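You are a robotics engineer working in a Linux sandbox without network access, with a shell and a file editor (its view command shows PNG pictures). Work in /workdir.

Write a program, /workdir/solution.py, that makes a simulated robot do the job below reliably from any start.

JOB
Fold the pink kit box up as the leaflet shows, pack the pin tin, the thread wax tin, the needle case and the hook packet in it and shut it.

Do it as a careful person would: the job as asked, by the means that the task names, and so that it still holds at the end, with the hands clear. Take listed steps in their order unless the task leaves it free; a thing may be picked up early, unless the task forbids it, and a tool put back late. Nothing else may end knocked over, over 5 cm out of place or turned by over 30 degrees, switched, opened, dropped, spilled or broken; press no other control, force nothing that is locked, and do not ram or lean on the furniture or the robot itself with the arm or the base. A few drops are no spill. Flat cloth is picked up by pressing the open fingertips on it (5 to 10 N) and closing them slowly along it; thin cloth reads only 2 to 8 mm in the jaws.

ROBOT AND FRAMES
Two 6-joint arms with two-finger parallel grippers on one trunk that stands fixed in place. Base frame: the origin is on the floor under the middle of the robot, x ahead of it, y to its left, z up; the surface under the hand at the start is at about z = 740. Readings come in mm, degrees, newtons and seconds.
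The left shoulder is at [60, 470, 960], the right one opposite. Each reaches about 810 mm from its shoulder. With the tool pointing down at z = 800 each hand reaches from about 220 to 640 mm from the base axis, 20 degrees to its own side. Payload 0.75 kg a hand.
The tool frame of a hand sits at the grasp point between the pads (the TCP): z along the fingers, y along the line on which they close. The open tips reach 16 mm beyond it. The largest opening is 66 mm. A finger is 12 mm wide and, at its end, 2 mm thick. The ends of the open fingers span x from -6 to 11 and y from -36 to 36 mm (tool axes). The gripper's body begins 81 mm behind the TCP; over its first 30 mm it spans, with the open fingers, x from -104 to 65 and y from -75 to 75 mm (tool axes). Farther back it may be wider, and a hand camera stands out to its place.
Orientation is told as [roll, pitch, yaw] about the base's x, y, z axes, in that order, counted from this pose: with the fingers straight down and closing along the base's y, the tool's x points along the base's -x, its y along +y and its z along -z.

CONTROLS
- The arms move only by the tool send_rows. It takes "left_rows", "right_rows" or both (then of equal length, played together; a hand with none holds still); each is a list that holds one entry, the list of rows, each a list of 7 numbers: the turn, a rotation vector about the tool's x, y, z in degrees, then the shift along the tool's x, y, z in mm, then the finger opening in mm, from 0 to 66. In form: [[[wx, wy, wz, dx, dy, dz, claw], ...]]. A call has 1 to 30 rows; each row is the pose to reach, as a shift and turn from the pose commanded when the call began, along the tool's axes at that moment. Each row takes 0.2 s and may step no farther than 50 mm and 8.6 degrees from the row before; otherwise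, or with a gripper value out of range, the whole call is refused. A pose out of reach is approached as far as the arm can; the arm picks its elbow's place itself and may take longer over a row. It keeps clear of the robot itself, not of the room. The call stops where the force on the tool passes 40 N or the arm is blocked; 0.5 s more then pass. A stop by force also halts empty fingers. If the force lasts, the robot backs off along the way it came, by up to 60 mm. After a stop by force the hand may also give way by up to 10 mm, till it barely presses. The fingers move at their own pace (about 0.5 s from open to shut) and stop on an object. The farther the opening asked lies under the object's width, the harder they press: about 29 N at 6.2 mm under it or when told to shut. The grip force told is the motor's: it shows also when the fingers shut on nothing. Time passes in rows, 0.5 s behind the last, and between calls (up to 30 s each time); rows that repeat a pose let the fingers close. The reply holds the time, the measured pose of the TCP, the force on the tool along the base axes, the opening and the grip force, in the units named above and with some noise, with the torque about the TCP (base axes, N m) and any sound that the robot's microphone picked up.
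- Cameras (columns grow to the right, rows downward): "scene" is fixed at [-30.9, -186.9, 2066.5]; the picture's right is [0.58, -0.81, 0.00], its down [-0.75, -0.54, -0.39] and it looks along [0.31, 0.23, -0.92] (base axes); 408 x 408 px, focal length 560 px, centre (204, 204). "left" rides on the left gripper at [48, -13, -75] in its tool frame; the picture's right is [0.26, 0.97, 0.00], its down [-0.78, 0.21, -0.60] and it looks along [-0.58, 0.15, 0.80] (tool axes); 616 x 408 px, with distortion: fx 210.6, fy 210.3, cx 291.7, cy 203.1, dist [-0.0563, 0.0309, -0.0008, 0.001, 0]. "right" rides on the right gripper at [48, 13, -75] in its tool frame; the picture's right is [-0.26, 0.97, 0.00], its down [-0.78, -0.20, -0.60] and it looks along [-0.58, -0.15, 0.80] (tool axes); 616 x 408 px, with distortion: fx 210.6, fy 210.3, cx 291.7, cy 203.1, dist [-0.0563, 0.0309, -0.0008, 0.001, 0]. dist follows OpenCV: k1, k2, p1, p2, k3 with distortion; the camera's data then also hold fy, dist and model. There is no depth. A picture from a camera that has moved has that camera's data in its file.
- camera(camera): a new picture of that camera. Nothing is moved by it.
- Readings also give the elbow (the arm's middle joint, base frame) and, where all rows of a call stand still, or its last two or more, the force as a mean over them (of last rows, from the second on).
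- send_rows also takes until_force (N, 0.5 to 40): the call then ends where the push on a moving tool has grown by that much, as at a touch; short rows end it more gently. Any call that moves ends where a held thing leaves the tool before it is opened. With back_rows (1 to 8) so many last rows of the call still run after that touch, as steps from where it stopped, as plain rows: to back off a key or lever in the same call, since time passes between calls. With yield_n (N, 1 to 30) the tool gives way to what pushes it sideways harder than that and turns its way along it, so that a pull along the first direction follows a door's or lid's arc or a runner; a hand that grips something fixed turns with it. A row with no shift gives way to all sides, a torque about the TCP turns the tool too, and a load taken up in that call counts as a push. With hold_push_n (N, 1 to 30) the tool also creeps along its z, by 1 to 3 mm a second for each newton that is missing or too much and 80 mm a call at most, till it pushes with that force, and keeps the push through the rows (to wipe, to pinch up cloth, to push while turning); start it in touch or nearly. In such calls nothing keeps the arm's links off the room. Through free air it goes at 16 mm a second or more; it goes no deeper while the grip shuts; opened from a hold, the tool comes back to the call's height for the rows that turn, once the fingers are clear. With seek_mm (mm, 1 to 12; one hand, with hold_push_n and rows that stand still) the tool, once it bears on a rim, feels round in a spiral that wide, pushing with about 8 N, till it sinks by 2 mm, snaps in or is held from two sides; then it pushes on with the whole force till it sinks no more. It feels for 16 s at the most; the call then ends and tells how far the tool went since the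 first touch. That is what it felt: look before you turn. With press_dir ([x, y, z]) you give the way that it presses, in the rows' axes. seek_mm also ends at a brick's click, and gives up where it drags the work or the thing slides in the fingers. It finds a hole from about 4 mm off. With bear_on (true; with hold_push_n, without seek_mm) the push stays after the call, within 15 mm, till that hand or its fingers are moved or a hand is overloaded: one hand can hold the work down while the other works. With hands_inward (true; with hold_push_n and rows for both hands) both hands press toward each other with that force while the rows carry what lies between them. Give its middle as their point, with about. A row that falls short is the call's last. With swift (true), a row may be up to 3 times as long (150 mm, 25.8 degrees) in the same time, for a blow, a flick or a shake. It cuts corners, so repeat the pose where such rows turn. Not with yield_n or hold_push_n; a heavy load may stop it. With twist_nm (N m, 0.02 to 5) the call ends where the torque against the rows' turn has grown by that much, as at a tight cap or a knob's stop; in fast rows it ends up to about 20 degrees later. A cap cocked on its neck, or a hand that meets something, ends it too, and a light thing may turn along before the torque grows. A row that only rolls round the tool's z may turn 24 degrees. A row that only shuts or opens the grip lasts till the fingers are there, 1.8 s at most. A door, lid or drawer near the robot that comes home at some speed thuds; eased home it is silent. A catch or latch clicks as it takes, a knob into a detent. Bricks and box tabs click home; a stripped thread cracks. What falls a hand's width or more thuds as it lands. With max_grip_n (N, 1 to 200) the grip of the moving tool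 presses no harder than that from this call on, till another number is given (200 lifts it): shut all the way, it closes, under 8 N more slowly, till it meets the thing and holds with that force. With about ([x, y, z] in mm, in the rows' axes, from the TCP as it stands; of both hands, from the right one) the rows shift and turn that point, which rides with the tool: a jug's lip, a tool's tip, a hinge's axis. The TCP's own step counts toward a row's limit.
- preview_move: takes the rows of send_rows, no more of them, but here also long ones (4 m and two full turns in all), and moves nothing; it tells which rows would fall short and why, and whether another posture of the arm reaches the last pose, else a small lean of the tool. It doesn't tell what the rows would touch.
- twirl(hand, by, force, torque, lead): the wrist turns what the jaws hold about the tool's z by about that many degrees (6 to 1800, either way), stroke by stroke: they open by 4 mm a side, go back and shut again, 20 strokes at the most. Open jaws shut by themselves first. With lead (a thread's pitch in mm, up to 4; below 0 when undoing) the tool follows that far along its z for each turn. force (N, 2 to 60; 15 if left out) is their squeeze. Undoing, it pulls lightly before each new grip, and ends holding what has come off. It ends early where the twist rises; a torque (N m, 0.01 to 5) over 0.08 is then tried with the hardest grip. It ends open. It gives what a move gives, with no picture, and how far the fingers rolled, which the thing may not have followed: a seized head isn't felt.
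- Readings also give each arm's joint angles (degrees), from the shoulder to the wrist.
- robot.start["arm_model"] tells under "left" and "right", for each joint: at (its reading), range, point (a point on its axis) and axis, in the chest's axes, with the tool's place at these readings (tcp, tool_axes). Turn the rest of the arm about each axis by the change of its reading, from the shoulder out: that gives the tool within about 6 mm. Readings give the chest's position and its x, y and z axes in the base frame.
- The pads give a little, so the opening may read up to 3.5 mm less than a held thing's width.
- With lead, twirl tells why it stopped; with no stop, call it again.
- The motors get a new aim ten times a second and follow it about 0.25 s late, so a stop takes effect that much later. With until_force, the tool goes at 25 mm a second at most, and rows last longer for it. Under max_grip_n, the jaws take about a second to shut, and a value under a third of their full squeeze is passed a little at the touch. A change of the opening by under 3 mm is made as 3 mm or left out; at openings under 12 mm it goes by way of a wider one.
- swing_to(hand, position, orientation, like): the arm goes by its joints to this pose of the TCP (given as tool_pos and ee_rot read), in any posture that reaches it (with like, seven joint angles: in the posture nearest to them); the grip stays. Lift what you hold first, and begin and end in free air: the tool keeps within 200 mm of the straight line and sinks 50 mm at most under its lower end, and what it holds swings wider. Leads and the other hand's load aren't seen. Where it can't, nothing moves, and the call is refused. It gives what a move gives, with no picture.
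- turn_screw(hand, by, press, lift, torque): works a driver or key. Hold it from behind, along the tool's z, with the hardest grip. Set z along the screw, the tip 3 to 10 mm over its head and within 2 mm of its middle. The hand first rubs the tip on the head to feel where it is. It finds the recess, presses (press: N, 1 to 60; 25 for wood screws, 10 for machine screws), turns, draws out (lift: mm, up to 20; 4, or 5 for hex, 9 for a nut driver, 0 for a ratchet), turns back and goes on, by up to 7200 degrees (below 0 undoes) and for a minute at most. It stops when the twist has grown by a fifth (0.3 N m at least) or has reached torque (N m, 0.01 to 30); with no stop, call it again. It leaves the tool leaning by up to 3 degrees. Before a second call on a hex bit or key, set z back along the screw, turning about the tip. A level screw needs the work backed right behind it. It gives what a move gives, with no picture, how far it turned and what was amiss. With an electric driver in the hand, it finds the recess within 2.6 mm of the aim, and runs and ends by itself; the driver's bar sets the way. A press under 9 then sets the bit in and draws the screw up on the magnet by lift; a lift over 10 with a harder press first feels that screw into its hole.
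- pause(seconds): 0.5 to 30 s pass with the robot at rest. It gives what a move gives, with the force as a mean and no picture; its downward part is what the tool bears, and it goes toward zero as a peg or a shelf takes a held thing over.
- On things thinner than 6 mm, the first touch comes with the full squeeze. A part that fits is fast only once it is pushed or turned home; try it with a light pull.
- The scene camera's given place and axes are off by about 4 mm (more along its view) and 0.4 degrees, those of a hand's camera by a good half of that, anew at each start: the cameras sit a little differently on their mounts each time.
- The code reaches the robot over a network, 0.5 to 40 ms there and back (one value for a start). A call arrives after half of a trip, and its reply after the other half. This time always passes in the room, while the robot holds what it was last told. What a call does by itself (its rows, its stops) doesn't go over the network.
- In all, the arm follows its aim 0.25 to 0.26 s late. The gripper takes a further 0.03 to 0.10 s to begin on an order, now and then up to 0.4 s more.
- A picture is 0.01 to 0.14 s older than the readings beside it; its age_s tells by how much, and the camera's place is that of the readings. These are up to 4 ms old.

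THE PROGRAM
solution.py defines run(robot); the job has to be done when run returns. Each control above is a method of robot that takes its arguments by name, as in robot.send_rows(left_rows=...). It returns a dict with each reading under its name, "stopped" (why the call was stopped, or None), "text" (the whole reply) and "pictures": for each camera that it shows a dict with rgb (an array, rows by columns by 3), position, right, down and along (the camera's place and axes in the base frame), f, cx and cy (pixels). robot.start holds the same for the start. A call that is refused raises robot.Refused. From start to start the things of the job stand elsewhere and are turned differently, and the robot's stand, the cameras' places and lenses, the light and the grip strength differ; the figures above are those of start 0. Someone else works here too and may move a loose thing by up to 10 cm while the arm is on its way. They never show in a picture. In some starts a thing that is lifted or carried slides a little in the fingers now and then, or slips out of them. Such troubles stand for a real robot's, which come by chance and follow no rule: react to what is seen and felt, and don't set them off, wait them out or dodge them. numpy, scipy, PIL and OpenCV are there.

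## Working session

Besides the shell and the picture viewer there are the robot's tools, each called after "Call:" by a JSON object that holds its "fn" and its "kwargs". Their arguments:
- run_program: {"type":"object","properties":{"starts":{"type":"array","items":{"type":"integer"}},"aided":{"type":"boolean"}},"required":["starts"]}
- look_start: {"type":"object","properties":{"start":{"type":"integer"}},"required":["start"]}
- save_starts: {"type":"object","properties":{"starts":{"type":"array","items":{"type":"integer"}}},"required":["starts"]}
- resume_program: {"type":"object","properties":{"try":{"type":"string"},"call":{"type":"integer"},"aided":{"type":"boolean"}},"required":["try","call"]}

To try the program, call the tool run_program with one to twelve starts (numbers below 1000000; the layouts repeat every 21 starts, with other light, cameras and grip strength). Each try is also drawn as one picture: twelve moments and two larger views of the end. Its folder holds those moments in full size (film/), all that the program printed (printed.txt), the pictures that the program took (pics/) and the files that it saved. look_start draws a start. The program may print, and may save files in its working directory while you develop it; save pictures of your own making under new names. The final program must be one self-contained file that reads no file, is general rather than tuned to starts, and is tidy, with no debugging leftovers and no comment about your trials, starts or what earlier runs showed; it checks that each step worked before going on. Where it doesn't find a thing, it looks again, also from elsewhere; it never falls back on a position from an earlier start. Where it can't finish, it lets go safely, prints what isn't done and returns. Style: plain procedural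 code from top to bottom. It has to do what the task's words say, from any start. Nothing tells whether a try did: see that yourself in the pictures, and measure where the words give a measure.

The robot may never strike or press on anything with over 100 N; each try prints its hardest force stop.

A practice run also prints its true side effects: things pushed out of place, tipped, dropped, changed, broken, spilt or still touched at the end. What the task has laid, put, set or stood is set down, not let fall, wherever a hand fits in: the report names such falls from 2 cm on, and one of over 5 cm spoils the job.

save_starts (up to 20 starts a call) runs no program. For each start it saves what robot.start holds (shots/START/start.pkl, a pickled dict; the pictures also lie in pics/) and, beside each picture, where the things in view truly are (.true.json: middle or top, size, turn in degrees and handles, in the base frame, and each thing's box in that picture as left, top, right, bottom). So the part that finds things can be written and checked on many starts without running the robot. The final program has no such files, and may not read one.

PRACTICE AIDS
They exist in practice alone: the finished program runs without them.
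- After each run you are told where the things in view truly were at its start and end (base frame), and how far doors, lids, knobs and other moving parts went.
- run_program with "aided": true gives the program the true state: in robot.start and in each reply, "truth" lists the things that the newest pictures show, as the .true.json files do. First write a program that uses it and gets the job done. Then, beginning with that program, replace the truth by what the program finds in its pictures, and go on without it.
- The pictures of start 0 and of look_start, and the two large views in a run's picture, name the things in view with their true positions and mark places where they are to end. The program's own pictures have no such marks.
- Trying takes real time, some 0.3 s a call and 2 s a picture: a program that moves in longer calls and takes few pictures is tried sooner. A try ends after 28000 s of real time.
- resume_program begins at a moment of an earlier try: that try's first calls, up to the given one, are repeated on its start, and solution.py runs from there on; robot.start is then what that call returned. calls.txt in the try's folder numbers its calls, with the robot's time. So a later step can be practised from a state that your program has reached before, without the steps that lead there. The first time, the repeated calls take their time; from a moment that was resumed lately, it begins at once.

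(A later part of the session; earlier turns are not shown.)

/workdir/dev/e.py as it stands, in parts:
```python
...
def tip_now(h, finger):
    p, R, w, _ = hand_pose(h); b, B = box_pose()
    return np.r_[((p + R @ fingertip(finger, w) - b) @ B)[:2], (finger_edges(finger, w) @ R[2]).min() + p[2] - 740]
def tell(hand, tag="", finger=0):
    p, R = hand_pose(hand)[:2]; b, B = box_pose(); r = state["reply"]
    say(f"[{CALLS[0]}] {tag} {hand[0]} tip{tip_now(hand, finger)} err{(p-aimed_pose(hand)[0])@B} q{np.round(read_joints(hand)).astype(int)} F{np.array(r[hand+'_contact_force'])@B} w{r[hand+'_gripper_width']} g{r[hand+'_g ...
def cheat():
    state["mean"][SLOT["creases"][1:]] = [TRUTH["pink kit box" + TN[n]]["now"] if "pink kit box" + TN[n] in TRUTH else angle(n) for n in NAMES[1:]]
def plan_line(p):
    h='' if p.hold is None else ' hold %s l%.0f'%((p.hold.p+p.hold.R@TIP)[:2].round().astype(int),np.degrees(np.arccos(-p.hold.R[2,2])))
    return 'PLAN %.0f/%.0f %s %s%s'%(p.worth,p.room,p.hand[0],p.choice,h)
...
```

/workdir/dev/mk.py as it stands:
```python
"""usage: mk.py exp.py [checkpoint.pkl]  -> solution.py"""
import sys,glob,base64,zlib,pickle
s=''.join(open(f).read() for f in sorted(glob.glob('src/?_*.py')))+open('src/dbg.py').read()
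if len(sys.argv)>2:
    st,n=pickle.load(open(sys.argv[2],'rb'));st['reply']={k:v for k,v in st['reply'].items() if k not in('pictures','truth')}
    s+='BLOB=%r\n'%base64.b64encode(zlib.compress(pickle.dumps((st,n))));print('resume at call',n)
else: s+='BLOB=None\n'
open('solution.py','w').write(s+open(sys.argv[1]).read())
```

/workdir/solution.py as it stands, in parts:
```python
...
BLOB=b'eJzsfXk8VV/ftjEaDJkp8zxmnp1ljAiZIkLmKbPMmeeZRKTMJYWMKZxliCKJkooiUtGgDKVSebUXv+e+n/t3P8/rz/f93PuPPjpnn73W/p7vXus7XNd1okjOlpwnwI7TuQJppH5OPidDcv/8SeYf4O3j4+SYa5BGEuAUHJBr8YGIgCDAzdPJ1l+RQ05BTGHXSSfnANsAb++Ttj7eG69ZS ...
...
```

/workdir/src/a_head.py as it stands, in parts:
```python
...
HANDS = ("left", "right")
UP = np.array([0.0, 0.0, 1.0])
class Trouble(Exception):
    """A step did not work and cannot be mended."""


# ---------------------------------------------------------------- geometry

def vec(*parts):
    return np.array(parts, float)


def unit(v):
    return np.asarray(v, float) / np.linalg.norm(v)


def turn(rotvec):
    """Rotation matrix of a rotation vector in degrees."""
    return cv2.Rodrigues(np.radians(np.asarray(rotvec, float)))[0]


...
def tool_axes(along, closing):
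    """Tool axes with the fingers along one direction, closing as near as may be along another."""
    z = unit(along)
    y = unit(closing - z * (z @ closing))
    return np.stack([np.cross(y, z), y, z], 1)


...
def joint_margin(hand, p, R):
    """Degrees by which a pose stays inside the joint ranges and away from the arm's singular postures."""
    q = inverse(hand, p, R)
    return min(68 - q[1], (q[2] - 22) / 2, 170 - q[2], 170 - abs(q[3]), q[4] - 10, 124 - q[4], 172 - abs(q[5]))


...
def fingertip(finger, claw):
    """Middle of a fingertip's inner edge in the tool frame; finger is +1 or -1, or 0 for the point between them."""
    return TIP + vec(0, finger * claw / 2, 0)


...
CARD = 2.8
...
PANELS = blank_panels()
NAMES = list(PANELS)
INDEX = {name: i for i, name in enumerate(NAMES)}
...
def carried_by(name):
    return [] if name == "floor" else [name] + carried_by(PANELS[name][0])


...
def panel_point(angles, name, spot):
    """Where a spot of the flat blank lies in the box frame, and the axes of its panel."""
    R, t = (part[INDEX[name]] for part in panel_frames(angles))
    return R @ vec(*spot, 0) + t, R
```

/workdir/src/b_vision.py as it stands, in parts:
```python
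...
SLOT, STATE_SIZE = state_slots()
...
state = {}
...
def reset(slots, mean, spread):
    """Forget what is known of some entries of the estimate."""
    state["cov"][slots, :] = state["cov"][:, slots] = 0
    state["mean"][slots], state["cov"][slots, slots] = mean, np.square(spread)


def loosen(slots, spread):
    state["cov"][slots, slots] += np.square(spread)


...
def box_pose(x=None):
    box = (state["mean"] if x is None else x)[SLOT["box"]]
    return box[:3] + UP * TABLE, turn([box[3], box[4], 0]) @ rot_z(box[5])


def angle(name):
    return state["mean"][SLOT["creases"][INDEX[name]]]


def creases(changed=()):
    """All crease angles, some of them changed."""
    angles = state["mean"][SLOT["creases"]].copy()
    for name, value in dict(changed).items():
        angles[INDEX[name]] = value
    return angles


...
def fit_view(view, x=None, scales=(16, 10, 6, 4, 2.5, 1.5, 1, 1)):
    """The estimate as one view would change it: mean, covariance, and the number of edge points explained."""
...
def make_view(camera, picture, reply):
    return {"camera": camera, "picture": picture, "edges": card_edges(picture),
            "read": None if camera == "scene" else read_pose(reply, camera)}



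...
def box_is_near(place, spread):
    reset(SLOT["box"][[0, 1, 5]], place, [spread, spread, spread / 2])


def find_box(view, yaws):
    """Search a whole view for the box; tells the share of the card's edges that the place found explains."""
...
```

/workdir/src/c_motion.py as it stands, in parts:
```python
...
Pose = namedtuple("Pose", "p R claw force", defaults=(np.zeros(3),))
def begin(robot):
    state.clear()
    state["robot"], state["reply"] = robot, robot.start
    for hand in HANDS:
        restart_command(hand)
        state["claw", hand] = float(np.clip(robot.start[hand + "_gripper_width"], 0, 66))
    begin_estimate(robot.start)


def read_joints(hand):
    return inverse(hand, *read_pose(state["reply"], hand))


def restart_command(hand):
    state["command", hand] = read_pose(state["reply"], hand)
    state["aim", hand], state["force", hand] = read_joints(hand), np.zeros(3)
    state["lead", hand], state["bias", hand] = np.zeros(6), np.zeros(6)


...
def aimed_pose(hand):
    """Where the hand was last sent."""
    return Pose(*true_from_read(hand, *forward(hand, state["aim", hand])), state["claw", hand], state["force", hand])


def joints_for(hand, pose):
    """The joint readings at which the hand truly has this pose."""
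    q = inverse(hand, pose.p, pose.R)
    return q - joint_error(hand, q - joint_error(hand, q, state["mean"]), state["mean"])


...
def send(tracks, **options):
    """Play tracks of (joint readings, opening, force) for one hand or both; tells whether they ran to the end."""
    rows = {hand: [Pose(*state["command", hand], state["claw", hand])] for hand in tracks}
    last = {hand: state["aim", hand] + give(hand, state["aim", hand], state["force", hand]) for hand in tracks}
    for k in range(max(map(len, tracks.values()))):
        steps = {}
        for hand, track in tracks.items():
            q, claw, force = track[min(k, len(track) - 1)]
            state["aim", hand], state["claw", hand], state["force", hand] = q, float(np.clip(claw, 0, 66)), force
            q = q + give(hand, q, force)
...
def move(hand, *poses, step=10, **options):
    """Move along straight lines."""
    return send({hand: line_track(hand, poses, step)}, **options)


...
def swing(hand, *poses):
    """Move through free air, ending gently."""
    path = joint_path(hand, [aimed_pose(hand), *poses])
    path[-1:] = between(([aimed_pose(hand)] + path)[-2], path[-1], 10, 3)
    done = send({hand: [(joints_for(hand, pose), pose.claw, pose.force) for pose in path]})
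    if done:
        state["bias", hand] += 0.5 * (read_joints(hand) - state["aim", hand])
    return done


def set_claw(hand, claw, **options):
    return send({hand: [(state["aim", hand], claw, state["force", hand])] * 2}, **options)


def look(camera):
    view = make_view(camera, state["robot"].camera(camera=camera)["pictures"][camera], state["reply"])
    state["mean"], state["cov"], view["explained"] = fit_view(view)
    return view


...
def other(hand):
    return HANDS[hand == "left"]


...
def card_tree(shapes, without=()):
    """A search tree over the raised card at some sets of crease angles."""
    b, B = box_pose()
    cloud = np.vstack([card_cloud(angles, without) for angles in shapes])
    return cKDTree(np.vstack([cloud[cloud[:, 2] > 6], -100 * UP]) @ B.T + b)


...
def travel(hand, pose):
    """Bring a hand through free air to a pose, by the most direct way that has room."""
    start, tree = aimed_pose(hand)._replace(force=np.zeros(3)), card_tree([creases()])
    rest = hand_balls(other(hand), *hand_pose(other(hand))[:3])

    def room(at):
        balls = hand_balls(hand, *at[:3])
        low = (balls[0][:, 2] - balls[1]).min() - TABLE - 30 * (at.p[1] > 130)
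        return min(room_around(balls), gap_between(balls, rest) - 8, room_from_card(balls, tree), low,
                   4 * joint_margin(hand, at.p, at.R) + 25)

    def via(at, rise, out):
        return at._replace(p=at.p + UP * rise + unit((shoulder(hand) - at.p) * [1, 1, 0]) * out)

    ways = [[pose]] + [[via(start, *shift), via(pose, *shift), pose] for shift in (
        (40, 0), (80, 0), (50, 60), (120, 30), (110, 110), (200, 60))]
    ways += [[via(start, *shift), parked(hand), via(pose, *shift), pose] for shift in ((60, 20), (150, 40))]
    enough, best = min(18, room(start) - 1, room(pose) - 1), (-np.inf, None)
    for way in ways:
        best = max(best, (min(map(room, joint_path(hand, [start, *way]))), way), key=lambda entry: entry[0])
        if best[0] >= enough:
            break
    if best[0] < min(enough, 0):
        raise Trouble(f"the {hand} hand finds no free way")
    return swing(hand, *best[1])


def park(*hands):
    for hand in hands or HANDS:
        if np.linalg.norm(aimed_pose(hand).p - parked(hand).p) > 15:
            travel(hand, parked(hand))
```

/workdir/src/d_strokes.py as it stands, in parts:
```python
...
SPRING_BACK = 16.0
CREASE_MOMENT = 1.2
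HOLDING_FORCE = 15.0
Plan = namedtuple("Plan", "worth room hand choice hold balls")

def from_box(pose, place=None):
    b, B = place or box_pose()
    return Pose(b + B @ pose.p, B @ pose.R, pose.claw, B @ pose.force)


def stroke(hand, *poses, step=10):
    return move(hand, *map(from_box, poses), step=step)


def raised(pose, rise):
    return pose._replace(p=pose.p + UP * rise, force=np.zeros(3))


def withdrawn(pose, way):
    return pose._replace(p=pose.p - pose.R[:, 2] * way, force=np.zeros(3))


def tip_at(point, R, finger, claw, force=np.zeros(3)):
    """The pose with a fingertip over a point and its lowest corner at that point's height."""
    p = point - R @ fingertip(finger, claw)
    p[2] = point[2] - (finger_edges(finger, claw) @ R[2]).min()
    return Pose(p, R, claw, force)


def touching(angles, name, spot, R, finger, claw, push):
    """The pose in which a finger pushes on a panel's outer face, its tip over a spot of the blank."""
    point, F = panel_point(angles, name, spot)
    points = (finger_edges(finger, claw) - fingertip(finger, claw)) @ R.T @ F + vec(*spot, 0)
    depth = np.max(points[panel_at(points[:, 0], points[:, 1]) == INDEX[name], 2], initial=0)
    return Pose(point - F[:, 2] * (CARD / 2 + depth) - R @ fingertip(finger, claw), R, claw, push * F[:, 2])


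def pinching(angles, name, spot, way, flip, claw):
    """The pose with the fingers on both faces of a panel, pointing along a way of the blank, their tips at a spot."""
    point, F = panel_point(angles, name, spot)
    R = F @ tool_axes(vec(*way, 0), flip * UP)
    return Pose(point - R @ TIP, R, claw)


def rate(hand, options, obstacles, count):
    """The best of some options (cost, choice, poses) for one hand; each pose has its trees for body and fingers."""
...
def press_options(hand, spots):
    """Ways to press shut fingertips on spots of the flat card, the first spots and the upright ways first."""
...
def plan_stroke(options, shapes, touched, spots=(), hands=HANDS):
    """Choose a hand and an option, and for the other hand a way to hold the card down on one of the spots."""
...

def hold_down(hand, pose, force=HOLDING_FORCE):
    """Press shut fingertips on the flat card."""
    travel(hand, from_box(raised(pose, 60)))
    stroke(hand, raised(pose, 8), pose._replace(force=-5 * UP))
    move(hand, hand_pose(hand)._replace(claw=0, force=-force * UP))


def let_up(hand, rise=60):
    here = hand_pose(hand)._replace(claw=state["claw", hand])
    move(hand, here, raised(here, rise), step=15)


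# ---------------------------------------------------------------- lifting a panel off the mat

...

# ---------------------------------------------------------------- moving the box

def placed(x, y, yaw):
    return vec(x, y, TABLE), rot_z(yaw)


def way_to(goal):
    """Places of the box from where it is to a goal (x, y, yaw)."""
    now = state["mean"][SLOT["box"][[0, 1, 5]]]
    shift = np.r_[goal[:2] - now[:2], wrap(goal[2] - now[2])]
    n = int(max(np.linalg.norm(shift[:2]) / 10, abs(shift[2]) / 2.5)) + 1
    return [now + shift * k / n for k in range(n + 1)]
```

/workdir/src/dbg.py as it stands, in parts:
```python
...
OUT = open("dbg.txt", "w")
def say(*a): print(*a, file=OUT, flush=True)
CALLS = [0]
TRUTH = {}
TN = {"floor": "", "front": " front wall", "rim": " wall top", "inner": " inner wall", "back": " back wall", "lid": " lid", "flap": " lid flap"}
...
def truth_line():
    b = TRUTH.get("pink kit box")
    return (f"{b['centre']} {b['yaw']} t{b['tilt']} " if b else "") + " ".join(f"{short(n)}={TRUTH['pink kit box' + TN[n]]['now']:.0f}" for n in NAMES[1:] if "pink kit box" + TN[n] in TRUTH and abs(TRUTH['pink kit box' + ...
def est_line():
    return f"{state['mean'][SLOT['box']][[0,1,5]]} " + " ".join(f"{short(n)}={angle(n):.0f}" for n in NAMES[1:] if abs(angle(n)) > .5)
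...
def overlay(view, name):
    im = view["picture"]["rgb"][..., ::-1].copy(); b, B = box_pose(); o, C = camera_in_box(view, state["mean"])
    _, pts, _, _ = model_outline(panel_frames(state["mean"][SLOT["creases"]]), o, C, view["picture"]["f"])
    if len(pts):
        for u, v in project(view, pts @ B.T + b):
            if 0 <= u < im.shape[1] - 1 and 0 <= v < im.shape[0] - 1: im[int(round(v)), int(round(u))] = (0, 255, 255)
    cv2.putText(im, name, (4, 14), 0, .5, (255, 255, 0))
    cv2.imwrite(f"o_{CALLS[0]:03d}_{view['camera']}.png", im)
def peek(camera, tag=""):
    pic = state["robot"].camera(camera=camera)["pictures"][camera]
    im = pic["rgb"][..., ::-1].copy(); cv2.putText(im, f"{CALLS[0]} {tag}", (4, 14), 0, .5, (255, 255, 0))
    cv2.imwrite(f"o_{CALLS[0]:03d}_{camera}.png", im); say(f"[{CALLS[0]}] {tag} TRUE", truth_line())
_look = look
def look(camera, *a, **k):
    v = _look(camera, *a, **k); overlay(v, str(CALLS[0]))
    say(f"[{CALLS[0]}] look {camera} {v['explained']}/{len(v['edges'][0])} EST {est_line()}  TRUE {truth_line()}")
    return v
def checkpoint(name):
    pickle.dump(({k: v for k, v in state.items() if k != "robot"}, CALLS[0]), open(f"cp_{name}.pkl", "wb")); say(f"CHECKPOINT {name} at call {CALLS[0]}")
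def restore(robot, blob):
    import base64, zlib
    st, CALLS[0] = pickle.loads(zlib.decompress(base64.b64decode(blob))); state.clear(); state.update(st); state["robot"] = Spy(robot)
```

```bash
cd /workdir; python3 - <<'E'
s=open('src/a_head.py').read()
s=s.replace('''    """A step did not work and cannot be mended."""
''','''    """A step did not work and cannot be mended."""


class Mishap(Exception):
    """A stroke went wrong and may be tried again."""
''')
open('src/a_head.py','w').write(s)
s=open('src/c_motion.py').read()
s=s.replace('''for one hand or both; tells whether they ran to the end."""''','''for one hand or both."""''')
s=s.replace('''                restart_command(hand)
            return False
    return True
''','''                restart_command(hand)
            raise Mishap(state["reply"]["stopped"] or "the arm fell short")
''')
s=s.replace("    return send({hand: line_track","    send({hand: line_track").replace("    return send({hand: [(state","    send({hand: [(state")
s=s.replace('''    done = send({hand: [(joints_for(hand, pose), pose.claw, pose.force) for pose in path]})
    if done:
        state["bias", hand] += 0.5 * (read_joints(hand) - state["aim", hand])
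    return done
''','''    send({hand: [(joints_for(hand, pose), pose.claw, pose.force) for pose in path]})
    state["bias", hand] += 0.5 * (read_joints(hand) - state["aim", hand])
''').replace("    return swing(hand, *best[1])","    swing(hand, *best[1])").replace('raise Trouble(f"the {hand} hand finds','raise Mishap(f"the {hand} hand finds')
s=s.replace('''def look(camera):
    view = make_view(camera, state["robot"].camera(camera=camera)["pictures"][camera], state["reply"])
    state["mean"], state["cov"], view["explained"] = fit_view(view)
    return view
''','''def take_view(camera):
    return make_view(camera, state["robot"].camera(camera=camera)["pictures"][camera], state["reply"])


def look(camera):
    """Take a picture and bring the estimate up to date with it."""
    view = take_view(camera)
    mean, cov, view["explained"] = fit_view(view)
    if view["explained"] < 0.5 * len(view["edges"][0]) - 30:
        raise Mishap("the box is not where it was expected")
    state["mean"], state["cov"] = mean, cov
    return view
''')
s=s.replace("(q[2] - 22) / 2","(q[2] - 22) / 2")
open('src/c_motion.py','w').write(s)
s=open('src/a_head.py').read()
s=s.replace("(q[2] - 22) / 2","(q[2] - 42) / 2")
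open('src/a_head.py','w').write(s)

s=open('src/d_strokes.py').read()
s=s.replace("    return move(hand, *map","    move(hand, *map")
a=s.index('def touching');b=s.index('def pinching');s=s[:a]+s[b:]
a=s.index('# ---------------------------------------------------------------- lifting');b=s.index('# ---------------------------------------------------------------- moving the box')
s=s[:a]+'''def expect(name, value, spread):
    reset(SLOT["creases"][[INDEX[name]]], value, spread)


def box_was_touched():
    loosen(SLOT["box"], [5, 5, 0, 0, 0, 2.5])


def chosen(plan, what):
    if plan is None or plan.room < 0:
        raise Mishap(f"no room to {what}")
    say(what, plan_line(plan))
    return plan


# ---------------------------------------------------------------- lifting a panel off the mat
# One leaning finger of the open hand takes the free edge up: first with its very tip, by friction,
# until the crease has a set, and then from beneath.

LIFT_CLAW = 56.0
Edge = namedtuple("Edge", "crease panel spot width")


def lifted(edge, bend):
    """Crease angles while an edge is lifted: the creases between it and the one that folds give a little."""
    _, hinge, out, _ = PANELS[edge.crease]
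    length = (vec(*edge.spot) - hinge) @ out
    changed = {name: angle(name) + min(bend, SPRING_BACK) * (vec(*edge.spot) - PANELS[name][1]) @ out / length
               for name in carried_by(edge.panel)[:-len(carried_by(edge.crease))]}
    return creases({**changed, edge.crease: bend})


def carrying(edge, shape, lean, finger, under, squeeze):
    """The pose in which a finger bears the edge, its tip so far under it and squeezing it toward the crease."""
    out, (point, F) = vec(*PANELS[edge.crease][2], 0), panel_point(shape, edge.panel, edge.spot)
    R = turn(np.cross(UP, out) * lean) @ tool_axes(-UP, finger * out)
    chord = (point - panel_point(shape, edge.crease, PANELS[edge.crease][1])[0]) @ np.stack([out, UP], 1)
    load = np.clip((shape[INDEX[edge.crease]] - angle(edge.crease)) / SPRING_BACK, 0, 1)
    force = unit(chord) @ (load * CREASE_MOMENT * edge.width / np.linalg.norm(chord) * np.stack([UP, -out])
                           - squeeze * np.stack([out, UP]))
    corner = point - F[:, 2] * CARD / 2
    if under == 0:
        return tip_at(corner, R, finger, LIFT_CLAW, force)
    tip = corner + under * (R[:, 2] if F[:, 2] @ R[:, 2] < 0 else -F @ out)
    return Pose(tip - R @ fingertip(finger, LIFT_CLAW), R, LIFT_CLAW, force)


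def plan_lift(edges, shapes, spots):
    options = [(abs(lean - 22) / 4, (edge, lean, finger),
                [carrying(edge, shape, lean, finger, 10 * (k > 0), 0) for k, shape in enumerate(shapes)])
               for edge in edges for lean in (12, 17, 22, 28) for finger in (-1, 1)]
    return plan_stroke(options, shapes, [name for name in NAMES if edges[0].crease in carried_by(name)], spots)


def prise_up(hand, edge, lean, finger, squeeze, bend):
    """Slide a fingertip over the mat until the gripper's motor feels the edge, and take that up by friction."""
    out, at = vec(*PANELS[edge.crease][2], 0), carrying(edge, creases(), lean, finger, 0, 0)
    outside = at._replace(p=at.p + 6 * out)
    stroke(hand, raised(outside, 5), outside._replace(force=-5 * UP), step=6)
    for beyond in (2, 4, 6, 8, 10):
        stroke(hand, at._replace(p=at.p - beyond * out, force=-5 * UP - (squeeze + beyond / 2) * out), step=3)
        tell(hand, f"beyond {beyond}", finger)
        if state["reply"][hand + "_grip_force"] > squeeze:
            break
    arc = [carrying(edge, lifted(edge, a), lean, finger, 0, squeeze + beyond / 2) for a in np.linspace(0, bend, 10)]
    stroke(hand, *(pose._replace(p=pose.p - (beyond + k / 3) * out) for k, pose in enumerate(arc)))
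    tell(hand, "prised", finger)
    stroke(hand, arc[-1]._replace(p=arc[-1].p + 10 * out, force=np.zeros(3)), step=5)


def lift_edge(plan, shapes, squeeze):
    """Take an edge off the mat and carry it through some sets of crease angles, the other hand holding the card."""
    hand, (edge, lean, finger), out = plan.hand, plan.choice, vec(*PANELS[plan.choice[0].crease][2], 0)
    hold_down(other(hand), plan.hold)

    def ready(height):
        at = carrying(edge, creases(), lean, finger, 0, 0)
        return raised(at._replace(p=at.p + 10 * out), height)

    def gap():
        return panel_point(creases(), edge.panel, edge.spot)[0][2] - CARD / 2

    travel(hand, from_box(ready(25)))
    look(hand)
    for _ in range(3):
        if gap() < 6:
            prise_up(hand, edge, lean, finger, squeeze, 30)
            box_was_touched()
            expect(edge.crease, 8, 8)
            look(hand)
            squeeze += 1.5
    if gap() < 6:
        raise Mishap("the edge slips off the finger")
    under = min(10, gap() - 2)
    stroke(hand, ready(-under), carrying(edge, creases(), lean, finger, under, 1))
    path = [carrying(edge, shape, lean, finger, np.interp(shape[INDEX[edge.crease]], [40, 60], [under, 11]),
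                     np.interp(shape[INDEX[edge.crease]], [30, 60], [4, 0]))
            for shape in shapes() if shape[INDEX[edge.crease]] > angle(edge.crease)]
    stroke(hand, *path)
    tell(hand, "carried", finger); peek(hand)
    stroke(hand, *(pose._replace(force=np.zeros(3)) for pose in path[:-8:-2]), withdrawn(path[-7], 60))
    box_was_touched()


# ---------------------------------------------------------------- setting a crease

def plan_pinch(name, grips, shapes, spots=()):
    """Choose among grips (cost, spot, way) on a panel that is to take some shapes."""
    options = [(cost, (spot, way, flip), [pinching(shape, name, spot, way, flip, 20) for shape in shapes])
               for cost, spot, way in grips for flip in (-1, 1)]
    return plan_stroke(options, shapes, [name], spots)


def take_hold(hand, name, grip):
    travel(hand, from_box(withdrawn(pinching(creases(), name, *grip, 36), 55)))
    look(hand)
    around = pinching(creases(), name, *grip, 36)
    stroke(hand, withdrawn(around, 40), around)
    set_claw(hand, 0)
    if not 0.3 < state["reply"][hand + "_gripper_width"] < 14:
        raise Mishap("the fingers missed the card")


def let_go(hand):
    set_claw(hand, 30)
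    move(hand, withdrawn(aimed_pose(hand), 60), step=15)


def twist(hand, name, grip, start, *angles):
    """Turn a pinched panel about its crease, from one angle to the next."""
    turns = [x for a, b in zip((start, *angles), angles) for x in np.linspace(a, b, 2 + int(abs(b - a) / 4))[1:]]
    stroke(hand, *(pinching(creases({name: x}), name, *grip, 0) for x in turns))


'''+s[b:]
open('src/d_strokes.py','w').write(s)
s=open('src/dbg.py').read()
a=s.index('_look = look');b=s.index('def checkpoint')
s=s[:a]+'''_look = look
CHEAT = [False]
def look(camera, *a, **k):
    v = _look(camera, *a, **k); overlay(v, str(CALLS[0]))
    say(f"[{CALLS[0]}] look {camera} {v['explained']}/{len(v['edges'][0])} EST {est_line()}  TRUE {truth_line()}")
    if CHEAT[0]: cheat()
    return v
'''+s[b:]
open('src/dbg.py','w').write(s)
E
cat >> dev/common.py <<'E'
def survey():
    park(); v = take_view("scene"); sh = find_box(v, state["mean"][5] + np.arange(-40, 41, 4)); say(f"[{CALLS[0]}] survey {sh:.2f} EST {est_line()} TRUE {truth_line()}"); box_was_touched()
def drag(goal):
    for _ in range(3):
        way = way_to(goal)
        if len(way) <= 2: break
        tree = card_tree([creases()]); ob = [(tree, tree)]
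        spots = {"right": [(0, -30)], "left": [(0, 200)]}
        hold = {h: rate(h, press_options(h, spots[h]), ob, 1)[0].choice for h in HANDS}
        for h in HANDS: hold_down(h, hold[h], 9)
        pull = unit(np.r_[(way[-1] - way[0])[:2], 0]) * 4
        send({h: [(joints_for(h, p), 0, -9 * UP + pull) for p in (from_box(hold[h], placed(*pl)) for pl in way)] for h in HANDS})
        for h in HANDS: let_up(h)
        survey()
E
cat dev/common.py > dev/e.py; cat >> dev/e.py <<'E'
def do_side(s):
    name = ("side", s); edges = [Edge(name, name, (s * 144.4, u), 136.6) for u in (0, -50, 50)]
    plan = chosen(plan_lift(edges, [creases({name: a}) for a in (0, 45, 90)], [(0, 0), (-s * 40, 0), (0, 30), (0, -30), (-s * 40, 30), (-s * 40, -30)]), "lift side")
    lift_edge(plan, lambda: [creases({name: a}) for a in range(0, 93, 4)], 6)
    expect(name, 75, 8); look(plan.hand); park(plan.hand); let_up(other(plan.hand)); park()
def twist_side(s, goal):
    name = ("side", s)
    grips = [(abs(u) / 10 + abs(t) / 5, (s * 116, u), (-s * np.cos(np.radians(t)), np.sin(np.radians(t)))) for u in (0, -40, 40) for t in (0, -20, 20, -35, 35)]
    plan = chosen(plan_pinch(name, grips, [creases(), creases({name: 108})]), "pinch side"); h, grip = plan.hand, plan.choice
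    take_hold(h, name, grip); tell(h, "pinch"); peek(h); a = angle(name)
    for b in (90, 100, 108, 90):
        twist(h, name, grip, a, b); a = b; tell(h, f"twist {b}"); peek(h)
    way = way_to(goal); at = pinching(creases({name: 90}), name, *grip, 0)
    move(h, *[from_box(at, placed(*pl)) for pl in way]); box_is_near(way[-1], 5); tell(h, "slid"); peek(h)
    let_go(h); expect(name, 90, 5); look(h); park()
def run(robot):
    restore(robot, BLOB); CHEAT[0] = True
    do_side(-1); checkpoint("s1")
    twist_side(-1, vec(355, -160, -10)); checkpoint("t1")
    do_side(1); checkpoint("s2")
    twist_side(1, vec(340, -115, 0)); checkpoint("t2")
E
python3 dev/mk.py dev/e.py runs/018_start9/cp_drag.pkl
```

```text
resume at call 38
```

Call:
{"fn": "resume_program", "kwargs": {"try": "018_start9", "call": 38, "aided": true}}

```text
start 9: the program crashed; ended at 124 s after 32 calls; force stops 0; side effects: kitbox is still touched; picture: runs/020_start9/film.png
truly, at the start (base frame, mm): pink kit box middle [448.0, -71.0, 741.0], turned 0.0 degrees; pin tin middle [528.0, 374.0, 757.0], turned -88.0 degrees; pink kit box inside top [448.0, -69.0, 743.0], turned 0.0 degrees; thread wax tin middle [532.0, 294.0, 757.0], turned -88.0 degrees; needle case middle [455.0, 331.0, 757.0], turned -84.0 degrees; hook packet middle [382.0, 328.0, 757.0], turned -93.0 degrees; notions board middle [460.0, 331.0, 744.0], turned -88.0 degrees; pink kit box left side middle [328.0, -71.0, 741.0], turned to 0.0 degrees (shut 90.0, open 0.0); pink kit box left back ear middle [328.0, 25.0, 741.0], turned to 0.0 degrees (shut 90.0, open 0.0); pink kit box lid flap middle [449.0, 201.0, 741.0], turned to 0.0 degrees (shut 90.0, open 0.0); pink kit box left lid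 wing middle [339.0, 119.0, 741.0], turned to 0.0 degrees (shut 90.0, open 0.0); pink kit box left front ear middle [328.0, -168.0, 741.0], turned to -0.0 degrees (shut 90.0, open 0.0); pink kit box back wall middle [449.0, 25.0, 741.0], turned to -0.0 degrees (shut 90.0, open 0.0); pink kit box lid middle [449.0, 115.0, 741.0], turned to 0.0 degrees (shut 90.0, open 0.0); pink kit box front wall middle [448.0, -167.0, 741.0], turned to -0.0 degrees (shut 90.0, open 0.0); pink kit box wall top middle [448.0, -194.0, 741.0], turned to -0.0 degrees (shut 90.0, open 0.0)
truly, at the end (base frame, mm): pink kit box middle [477.0, -99.0, 741.0], turned 9.0 degrees; pin tin middle [528.0, 374.0, 757.0], turned -88.0 degrees; pink kit box inside top [477.0, -98.0, 743.0], turned 9.0 degrees; thread wax tin middle [532.0, 294.0, 757.0], turned -88.0 degrees; needle case middle [455.0, 331.0, 757.0], turned -84.0 degrees; hook packet middle [382.0, 328.0, 757.0], turned -93.0 degrees; pink kit box back wall middle [462.0, -5.0, 742.0], turned to 0.0 degrees (shut 90.0, open 0.0); pink kit box left side middle [358.0, -118.0, 742.0], turned to 0.1 degrees (shut 90.0, open 0.0); pink kit box left front ear middle [373.0, -214.0, 742.0], turned to 0.0 degrees (shut 90.0, open 0.0); pink kit box left back ear middle [343.0, -24.0, 742.0], turned to 0.1 degrees (shut 90.0, open 0.0); pink kit box right side middle [596.0, -81.0, 742.0], turned to 0.1 degrees (shut 90.0, open 0.0); pink kit box right back ear middle [581.0, 13.0, 742.0], turned to 0.1 degrees (shut 90.0, open 0.0); pink kit box front wall middle [492.0, -194.0, 742.0], turned to 0.0 degrees (shut 90.0, open 0.0); pink kit box lid middle [448.0, 85.0, 742.0], turned to -0.1 degrees (shut 90.0, open 0.0); pink kit box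 wall top middle [496.0, -221.0, 742.0], turned to 0.0 degrees (shut 90.0, open 0.0); pink kit box left lid wing middle [339.0, 71.0, 742.0], turned to 0.1 degrees (shut 90.0, open 0.0)
truly, parts that move: pink kit box left side turns from 90 (shut) to 0 (open) degrees: 0 at the start, 0 to 0.2 on the way, 0.1 at the end; pink kit box left back ear turns from 90 (shut) to 0 (open) degrees: 0 at the start, 0 to 0.1 on the way, 0.1 at the end; pink kit box lid flap turns from 90 (shut) to 0 (open) degrees: 0 at the start, 0 to 0 on the way, 0 at the end; pink kit box left lid wing turns from 90 (shut) to 0 (open) degrees: 0 at the start, 0 to 0.1 on the way, 0.1 at the end; pink kit box left front ear turns from 90 (shut) to 0 (open) degrees: -0 at the start, -0 to -0 on the way, 0 at the end; pink kit box back wall turns from 90 (shut) to 0 (open) degrees: -0 at the start, -0 to -0 on the way, 0 at the end; pink kit box lid turns from 90 (shut) to 0 (open) degrees: 0 at the start, -0.1 to 0 on the way, -0.1 at the end; pink kit box front wall turns from 90 (shut) to 0 (open) degrees: -0 at the start, -0 to -0 on the way, 0 at the end
Traceback (most recent call last):
  File "solution.py", line 1127, in run
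    do_side(-1); checkpoint("s1")
    ~~~~~~~^^^^
  File "solution.py", line 1113, in do_side
    lift_edge(plan, lambda: [creases({name: a}) for a in range(0, 93, 4)], 6)
    ~~~~~~~~~^^^^^^^^^^^^^^^^^^^^^^^^^^^^^^^^^^^^^^^^^^^^^^^^^^^^^^^^^^^^^^^^
  File "solution.py", line 951, in lift_edge
    raise Mishap("the edge slips off the finger")
<run_path>.Mishap: the edge slips off the finger
```

```bash
cd /workdir; cut -c1-210 runs/020*/dbg.txt
```

```text
lift side PLAN 14/19 r (Edge(crease=('side', -1), panel=('side', -1), spot=(-144.4, -50), width=136.6), 22, 1) hold [ 0 30] l45
[43] look right 677/745 EST [ 442.8 -115.3   -1.9]   TRUE [453.0, -114.0, 741.0] -1.0 t0 
[45] beyond 2 r tip[-143.7  -52.2   -1.7] err[-1.5 -1.7 -1.6] q[ 61  28 118 -42  27   6] F[-12.2  -8.2   8.6] w55.7 g2.4
[46] beyond 4 r tip[-143.1  -52.2   -1.4] err[-2.7 -1.6 -1.4] q[ 60  28 117 -41  27   5] F[-16.2 -11.2  10.7] w56.0 g3.6
[47] beyond 6 r tip[-140.9  -52.3   -1.6] err[-2.6 -1.8 -1.4] q[ 60  28 117 -42  27   6] F[-16.6  -8.7  11.7] w56.3 g3.9
[48] beyond 8 r tip[-138.9  -52.8   -1.5] err[-2.3 -2.  -1.3] q[ 60  28 117 -41  27   4] F[-19.3 -11.8  11.1] w56.6 g5.1
[49] beyond 10 r tip[-135.2  -53.4   -1.6] err[-0.6 -2.7 -1.4] q[ 59  28 117 -41  27   4] F[-17.7  -9.7  14.5] w56.6 g5.6
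[50] prised r tip[-113.9  -54.5   24.6] err[10.7 -4.3  0.6] q[ 57  25 115 -39  29  -1] F[-1.2 -0.9 -8. ] w54.9 g0.0
[52] look right 559/682 EST [ 451.2 -112.8    1.8] ssi-=3  TRUE [462.0, -108.0, 741.0] 2.0 t0 
[54] beyond 2 r tip[-142.4  -52.1   -1.7] err[-0.1 -1.6 -1.7] q[ 58  27 118 -42  24   1] F[-14.5  -9.5   8.3] w56.0 g3.0
[55] beyond 4 r tip[-142.2  -52.1   -1.4] err[-1.7 -1.4 -1.4] q[ 58  28 118 -42  24   0] F[-17.4 -10.4  13. ] w56.3 g4.8
[56] beyond 6 r tip[-142.1  -52.3   -1.4] err[-3.4 -1.7 -1.4] q[ 58  28 118 -41  24   0] F[-20.3  -9.   12.4] w56.6 g5.4
[57] beyond 8 r tip[-140.7  -52.2   -1.6] err[-3.8 -1.6 -1.6] q[ 57  28 118 -41  24  -1] F[-24.7 -12.6  16.7] w56.8 g6.0
[58] beyond 10 r tip[-139.3  -52.6   -1.4] err[-4.4 -2.1 -1.4] q[ 57  28 117 -41  24  -1] F[-23.9 -11.6  16.5] w56.8 g6.2
[59] prised r tip[-114.6  -54.    24.9] err[10.1 -4.   0.8] q[ 55  25 115 -38  27  -7] F[-0.2 -2.2 -6.2] w54.9 g0.0
[61] look right 471/589 EST [ 459.  -111.1    5.1] ssi-=4  TRUE [470.0, -103.0, 741.0] 6.0 t0 
[63] beyond 2 r tip[-141.9  -52.2   -1.4] err[ 0.6 -1.8 -1.5] q[ 55  27 118 -42  22  -4] F[-15.   -6.8   9.9] w56.0 g3.6
[64] beyond 4 r tip[-141.5  -52.3   -1.5] err[-1.  -1.8 -1.4] q[ 55  27 118 -42  22  -5] F[-19.7  -8.8  11.9] w56.3 g5.2
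[65] beyond 6 r tip[-141.3  -52.3   -1.4] err[-2.5 -1.8 -1.4] q[ 55  27 118 -41  22  -5] F[-21.5  -9.5  12. ] w56.6 g5.2
[66] beyond 8 r tip[-140.3  -52.6   -1.3] err[-3.3 -2.1 -1.4] q[ 55  28 118 -40  22  -6] F[-23.5 -10.   14.6] w56.8 g6.7
[67] beyond 10 r tip[-137.7  -53.3   -1.5] err[-2.6 -2.7 -1.5] q[ 55  28 117 -40  22  -7] F[-26.8 -13.1  15.6] w57.1 g7.4
[68] prised r tip[-114.3  -54.8   24.8] err[10.4 -4.6  0.7] q[ 52  25 115 -37  24 -13] F[-1.2 -1.6 -8. ] w54.9 g0.1
[70] look right 453/591 EST [ 467.  -107.6    8.4] ssi-=4  TRUE [477.0, -99.0, 741.0] 9.0 t0 
```

```bash
cd /workdir; cat dev/common.py > dev/e.py; cat >> dev/e.py <<'E'
def run(robot):
    restore(robot, BLOB); s = -1; name = ("side", s); out = vec(s, 0, 0); edge = Edge(name, name, (s * 144.4, -30), 136.6)
    plan = chosen(plan_stroke([(0, f, [carrying(edge, creases(), l, f, 0, 0) for l in (8, 22)]) for f in (-1, 1)], [creases()] * 2, [name], [(0, -30), (40, -30), (40, 0), (0, 0)], ["right"]), "x")
    h, f = plan.hand, plan.choice
    hold_down(other(h), plan.hold, 18)
    def brief():
        r = state["reply"]; return f"{tip_now(h, f)[[0, 2]]} g{r[h+'_grip_force']} a{TRUTH['pink kit box' + TN[name]]['now']}"
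    for lean, fwd in ((22, 4), (22, 8), (22, 12), (10, 4), (10, 8), (10, 12), (32, 8), (4, 8)):
        at = carrying(edge, creases(), lean, f, 0, 0); outside = at._replace(p=at.p + 6 * out)
        travel(h, from_box(raised(outside, 25))); box_was_touched(); _look(h); t0 = TRUTH["pink kit box"]["centre"]
        stroke(h, raised(outside, 5), outside._replace(force=-5 * UP), step=6)
        at = at._replace(p=at.p - 3 * out)
        stroke(h, at._replace(force=-5 * UP - fwd * out), step=3); L = [brief()]
        stroke(h, at._replace(force=-2 * UP - fwd * out)); L.append(brief())
        for z in (0, 2, 4, 7, 11, 16):
            stroke(h, at._replace(p=at.p + UP * z, force=-fwd * out)); L.append(brief())
            if state["reply"][h + "_grip_force"] < 0.3 and z > 3: break
        say(f"l{lean} f{fwd}", " | ".join(L), "box", (np.array(TRUTH["pink kit box"]["centre"]) - t0)[:2])
        stroke(h, raised(at._replace(p=at.p + 12 * out), 16))
E
python3 dev/mk.py dev/e.py runs/018_start9/cp_drag.pkl
```

```text
resume at call 38
```

Call:
{"fn": "resume_program", "kwargs": {"try": "018_start9", "call": 38, "aided": true}}

```text
start 9: the program ran to its end; ended at 173 s after 98 calls; force stops 0; side effects: kitbox is still touched; picture: runs/021_start9/film.png
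truly, at the start (base frame, mm): pink kit box middle [448.0, -71.0, 741.0], turned 0.0 degrees; pin tin middle [528.0, 374.0, 757.0], turned -88.0 degrees; pink kit box inside top [448.0, -69.0, 743.0], turned 0.0 degrees; thread wax tin middle [532.0, 294.0, 757.0], turned -88.0 degrees; needle case middle [455.0, 331.0, 757.0], turned -84.0 degrees; hook packet middle [382.0, 328.0, 757.0], turned -93.0 degrees; notions board middle [460.0, 331.0, 744.0], turned -88.0 degrees; pink kit box left side middle [328.0, -71.0, 741.0], turned to 0.0 degrees (shut 90.0, open 0.0); pink kit box left back ear middle [328.0, 25.0, 741.0], turned to 0.0 degrees (shut 90.0, open 0.0); pink kit box lid flap middle [449.0, 201.0, 741.0], turned to 0.0 degrees (shut 90.0, open 0.0); pink kit box left lid wing middle [339.0, 119.0, 741.0], turned to 0.0 degrees (shut 90.0, open 0.0); pink kit box left front ear middle [328.0, -168.0, 741.0], turned to -0.0 degrees (shut 90.0, open 0.0); pink kit box back wall middle [449.0, 25.0, 741.0], turned to -0.0 degrees (shut 90.0, open 0.0); pink kit box lid middle [449.0, 115.0, 741.0], turned to 0.0 degrees (shut 90.0, open 0.0); pink kit box front wall middle [448.0, -167.0, 741.0], turned to -0.0 degrees (shut 90.0, open 0.0); pink kit box wall top middle [448.0, -194.0, 741.0], turned to -0.0 degrees (shut 90.0, open 0.0)
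truly, at the end (base frame, mm): pink kit box middle [467.0, -103.0, 741.0], turned 1.0 degrees; pin tin middle [528.0, 374.0, 757.0], turned -88.0 degrees; pink kit box inside top [467.0, -102.0, 743.0], turned 1.0 degrees; thread wax tin middle [532.0, 294.0, 757.0], turned -88.0 degrees; needle case middle [455.0, 331.0, 757.0], turned -84.0 degrees; hook packet middle [382.0, 328.0, 757.0], turned -93.0 degrees; pink kit box left side middle [347.0, -106.0, 744.0], turned to 5.4 degrees (shut 90.0, open 0.0); pink kit box left front ear middle [349.0, -204.0, 744.0], turned to 0.0 degrees (shut 90.0, open 0.0); pink kit box back wall middle [465.0, -8.0, 741.0], turned to 0.0 degrees (shut 90.0, open 0.0); pink kit box right side middle [588.0, -101.0, 742.0], turned to 0.0 degrees (shut 90.0, open 0.0); pink kit box front wall middle [470.0, -199.0, 742.0], turned to 0.1 degrees (shut 90.0, open 0.0); pink kit box left back ear middle [345.0, -11.0, 744.0], turned to 0.1 degrees (shut 90.0, open 0.0); pink kit box right back ear middle [586.0, -5.0, 742.0], turned to 0.1 degrees (shut 90.0, open 0.0); pink kit box wall top middle [470.0, -227.0, 742.0], turned to -0.0 degrees (shut 90.0, open 0.0); pink kit box right front ear middle [590.0, -198.0, 742.0], turned to 0.0 degrees (shut 90.0, open 0.0); pink kit box inner wall middle [471.0, -253.0, 742.0], turned to -0.0 degrees (shut 90.0, open 0.0)
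truly, parts that move: pink kit box left side turns from 90 (shut) to 0 (open) degrees: 0 at the start, 0 to 21.4 on the way, 5.4 at the end; pink kit box left back ear turns from 90 (shut) to 0 (open) degrees: 0 at the start, 0 to 0.1 on the way, 0.1 at the end; pink kit box lid flap turns from 90 (shut) to 0 (open) degrees: 0 at the start, 0 to 0 on the way, 0 at the end; pink kit box left lid wing turns from 90 (shut) to 0 (open) degrees: 0 at the start, 0 to 0.1 on the way, 0.1 at the end; pink kit box left front ear turns from 90 (shut) to 0 (open) degrees: -0 at the start, -0 to -0 on the way, 0 at the end; pink kit box back wall turns from 90 (shut) to 0 (open) degrees: -0 at the start, -0 to -0 on the way, 0 at the end; pink kit box lid turns from 90 (shut) to 0 (open) degrees: 0 at the start, 0 to 0 on the way, -0 at the end; pink kit box front wall turns from 90 (shut) to 0 (open) degrees: -0 at the start, -0 to 0.1 on the way, 0.1 at the end
```

```bash
cd /workdir; cut -c1-320 runs/021*/dbg.txt | sed 's/  */ /g'
```

```text
x PLAN 5/10 r 1 hold [40 0] l45
l22 f4 [-144.9 -1.7] g2.3 a0.0 | [-144.4 -1.2] g4.2 a0.0 | [-144.5 -0.8] g3.9 a0.3 | [-144.4 -0.7] g3.7 a0.5 | [-144.5 0.2] g4.0 a1.7 | [-144.4 2.7] g3.1 a4.9 | [-138.8 9.3] g0.1 a0.3 box [0. 1.]
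l22 f8 [-144.3 -1.6] g5.1 a0.3 | [-143.2 -1. ] g5.8 a0.5 | [-143. -0.5] g5.3 a1.1 | [-143.1 -0.4] g4.4 a1.2 | [-142.6 0.3] g4.6 a2.3 | [-142.2 3. ] g5.3 a5.3 | [-141.8 7. ] g4.0 a10.3 | [-132.1 17.4] g0.1 a0.1 box [1. 1.]
l22 f12 [-139.8 -1.5] g4.2 a-0.0 | [-137.6 -0.6] g5.6 a0.9 | [-137.3 -0.2] g5.0 a1.4 | [-137.3 0.3] g5.0 a1.7 | [-137.3 1. ] g4.9 a2.5 | [-137. 4.5] g5.3 a6.8 | [-136.4 8.6] g4.5 a11.6 | [-126.4 19.4] g0.1 a-0.0 box [6. 2.]
l10 f4 [-144.4 -1.8] g2.9 a-0.0 | [-143.8 -1.5] g4.6 a0.0 | [-143.5 -1.3] g5.6 a0.1 | [-143.6 -0.9] g3.9 a0.3 | [-143.6 -0.5] g3.6 a0.6 | [-143.8 2.3] g3.5 a4.3 | [-143.6 5.5] g3.3 a7.9 | [-137.7 15.1] g0.2 a0.0 box [1. 0.]
l10 f8 [-143.9 -1.6] g6.9 a-0.0 | [-143.3 -1.1] g6.4 a0.1 | [-142.8 -0.9] g5.6 a0.5 | [-142.8 -0.6] g5.1 a0.8 | [-142.7 -0. ] g5.2 a1.3 | [-142.5 2.8] g4.8 a5.1 | [-142.1 6.3] g5.0 a8.9 | [-141.4 10.3] g4.6 a14.1 box [1. 1.]
l10 f12 [-140.3 -1.9] g7.2 a0.0 | [-138.1 -1. ] g6.1 a0.3 | [-137.9 -0.6] g7.2 a0.6 | [-137.5 -0.3] g6.4 a0.9 | [-137.2 0.9] g6.7 a2.4 | [-137.3 3.8] g6.2 a5.9 | [-136.6 7.6] g5.5 a10.9 | [-135.7 12.5] g5.0 a16.7 box [6. 2.]
l32 f8 [-145.2 -1.8] g5.2 a1.8 | [-143.9 -0.9] g5.5 a2.8 | [-143.6 -0.4] g5.9 a3.6 | [-143.5 -0.3] g6.1 a3.9 | [-143.5 0.3] g5.5 a4.5 | [-143.1 3.1] g5.1 a7.9 | [-142.3 7.8] g4.8 a13.7 | [-140.9 13.8] g2.9 a21.4 box [1. 0.]
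l4 f8 [-144.1 -1.7] g6.6 a4.4 | [-143.9 -1.4] g6.9 a4.4 | [-143.4 -1.1] g7.8 a4.6 | [-143.4 -1. ] g6.5 a4.7 | [-143.2 -0.8] g6.6 a4.9 | [-143.3 1.6] g5.7 a7.8 | [-142.6 5.7] g5.7 a12.7 | [-141.1 11.5] g3.9 a20.1 box [0. 1.]
```

```bash
cd /workdir; python3 - <<'E'
s=open('src/d_strokes.py').read()
a=s.index('def plan_lift');b=s.index('def lift_edge')
s=s[:a]+'''def plan_lift(edges, shapes, spots):
    options = [(abs(lean - 25) / 4, (edge, lean, finger),
                [carrying(edge, shape, lean if k else PRISE_LEAN, finger, 10 * (k > 0), 0) for k, shape in enumerate(shapes)])
               for edge in edges for lean in (15, 20, 25) for finger in (-1, 1)]
    return plan_stroke(options, shapes, [name for name in NAMES if edges[0].crease in carried_by(name)], spots)


def prise_up(hand, edge, finger, squeeze):
    """Slide a fingertip over the mat until the gripper's motor feels the edge, and take that up by friction."""
    out, at = vec(*PANELS[edge.crease][2], 0), carrying(edge, creases(), PRISE_LEAN, finger, 0, 0)
    outside = at._replace(p=at.p + 6 * out)
    stroke(hand, raised(outside, 5), outside._replace(force=-5 * UP), step=6)
    for push in squeeze + vec(1.5, 3, 4.5):
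        stroke(hand, at._replace(p=at.p - 3 * out, force=-4 * UP - push * out), step=3)
        tell(hand, f"push {push}", finger)
        if state["reply"][hand + "_grip_force"] > squeeze:
            break
    arc = [carrying(edge, lifted(edge, bend), PRISE_LEAN, finger, 0, push) for bend in np.linspace(0, 30, 13)]
    stroke(hand, *(pose._replace(p=pose.p - (3 + k / 4) * out) for k, pose in enumerate(arc)))
    tell(hand, "prised", finger)
    stroke(hand, arc[-1]._replace(p=arc[-1].p + 10 * out, force=np.zeros(3)), step=5)


'''+s[b:]
s=s.replace("LIFT_CLAW = 56.0","LIFT_CLAW, PRISE_LEAN = 56.0, 11.0").replace("prise_up(hand, edge, lean, finger, squeeze, 30)","prise_up(hand, edge, finger, squeeze)")
s=s.replace("    hold_down(other(hand), plan.hold)\n","    hold_down(other(hand), plan.hold, 4 * out - 18 * UP)\n")
s=s.replace('''def hold_down(hand, pose, force=HOLDING_FORCE):''','''def hold_down(hand, pose, force=-12 * UP):''').replace("claw=0, force=-force * UP))","claw=0, force=box_pose()[1] @ force))").replace("HOLDING_FORCE = 15.0\n","")
s=s.replace('''        at = carrying(edge, creases(), lean, finger, 0, 0)
        return raised''','''        at = carrying(edge, creases(), lean if gap() >= 4 else PRISE_LEAN, finger, 0, 0)
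        return raised''').replace("gap() < 6","gap() < 4").replace("min(10, gap() - 2)","min(10, gap() - 1)")
open('src/d_strokes.py','w').write(s)
s=open('dev/common.py').read()
s=s.replace("hold_down(h, hold[h], 9)","hold_down(h, hold[h], -9 * UP)").replace("w{r[hand+'_gripper_width']} g{r[hand+'_grip_force']}\")","w{r[hand+'_gripper_width']} g{r[hand+'_grip_force']} {truth_line()}\")").replace("err{(p-aimed_pose(hand)[0])@B} q{np.round(read_joints(hand)).astype(int)} F{np.array(r[hand+'_contact_force'])@B}","err{(p-aimed_pose(hand)[0])@B} q{np.round(read_joints(hand)).astype(int)} F{np.linalg.norm(r[hand+'_contact_force']):.0f}")
open('dev/common.py','w').write(s)
s=open('src/dbg.py').read()
s=s.replace('''f"{b['centre']} {b['yaw']} t{b['tilt']} "''','''f"({b['centre'][0]:.0f},{b['centre'][1]:.0f},{b['centre'][2]-740:.0f},{b['yaw']:.0f}" + (f",t{b['tilt']}) " if b['tilt'] else ") ")''')
s=s.replace('''; say(f"[{CALLS[0]}] {tag} TRUE", truth_line())''','')
s=s.replace('def say(*a): print(*a, file=OUT, flush=True)','def say(*a): print(" ".join(" ".join(map(str, a)).split()).replace("[ ", "[").replace(" ]", "]"), file=OUT, flush=True)')
open('src/dbg.py','w').write(s)
E
cat dev/common.py > dev/e.py; cat >> dev/e.py <<'E'
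def do_side(s):
    name = ("side", s); edges = [Edge(name, name, (s * 144.4, u), 136.6) for u in (0, -40, 40)]
    plans = [plan_lift([e], [creases({name: a}) for a in (0, 45, 90)], [(0, e.spot[1]), (-s * 40, e.spot[1]), (-s * 70, e.spot[1])]) for e in edges]
    plan = chosen(max(filter(None, plans), key=lambda p: p.worth), "lift side")
    lift_edge(plan, lambda: [creases({name: a}) for a in range(0, 93, 4)], 6.5)
    expect(name, 75, 8); look(plan.hand); park(plan.hand); let_up(other(plan.hand)); park()
def twist_side(s, goal):
    name = ("side", s)
    grips = [(abs(u) / 10 + abs(t) / 5, (s * 116, u), (-s * np.cos(np.radians(t)), np.sin(np.radians(t)))) for u in (0, -40, 40) for t in (0, -20, 20, -35, 35)]
    plan = chosen(plan_pinch(name, grips, [creases(), creases({name: 108})]), "pinch side"); h, grip = plan.hand, plan.choice
    take_hold(h, name, grip); tell(h, "pinch"); peek(h); a = angle(name)
    for b in (90, 100, 108, 90):
        twist(h, name, grip, a, b); a = b; tell(h, f"twist {b}")
    way = way_to(goal); at = pinching(creases({name: 90}), name, *grip, 0)
    move(h, *[from_box(at, placed(*pl)) for pl in way]); box_is_near(way[-1], 5); tell(h, "slid"); peek(h)
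    let_go(h); expect(name, 90, 5); look(h); park()
def run(robot):
    restore(robot, BLOB); CHEAT[0] = True
    do_side(-1); checkpoint("s1")
    twist_side(-1, vec(355, -160, -10)); checkpoint("t1")
    do_side(1); checkpoint("s2")
    twist_side(1, vec(340, -115, 0)); checkpoint("t2")
E
python3 dev/mk.py dev/e.py runs/018_start9/cp_drag.pkl
```

```text
resume at call 38
```

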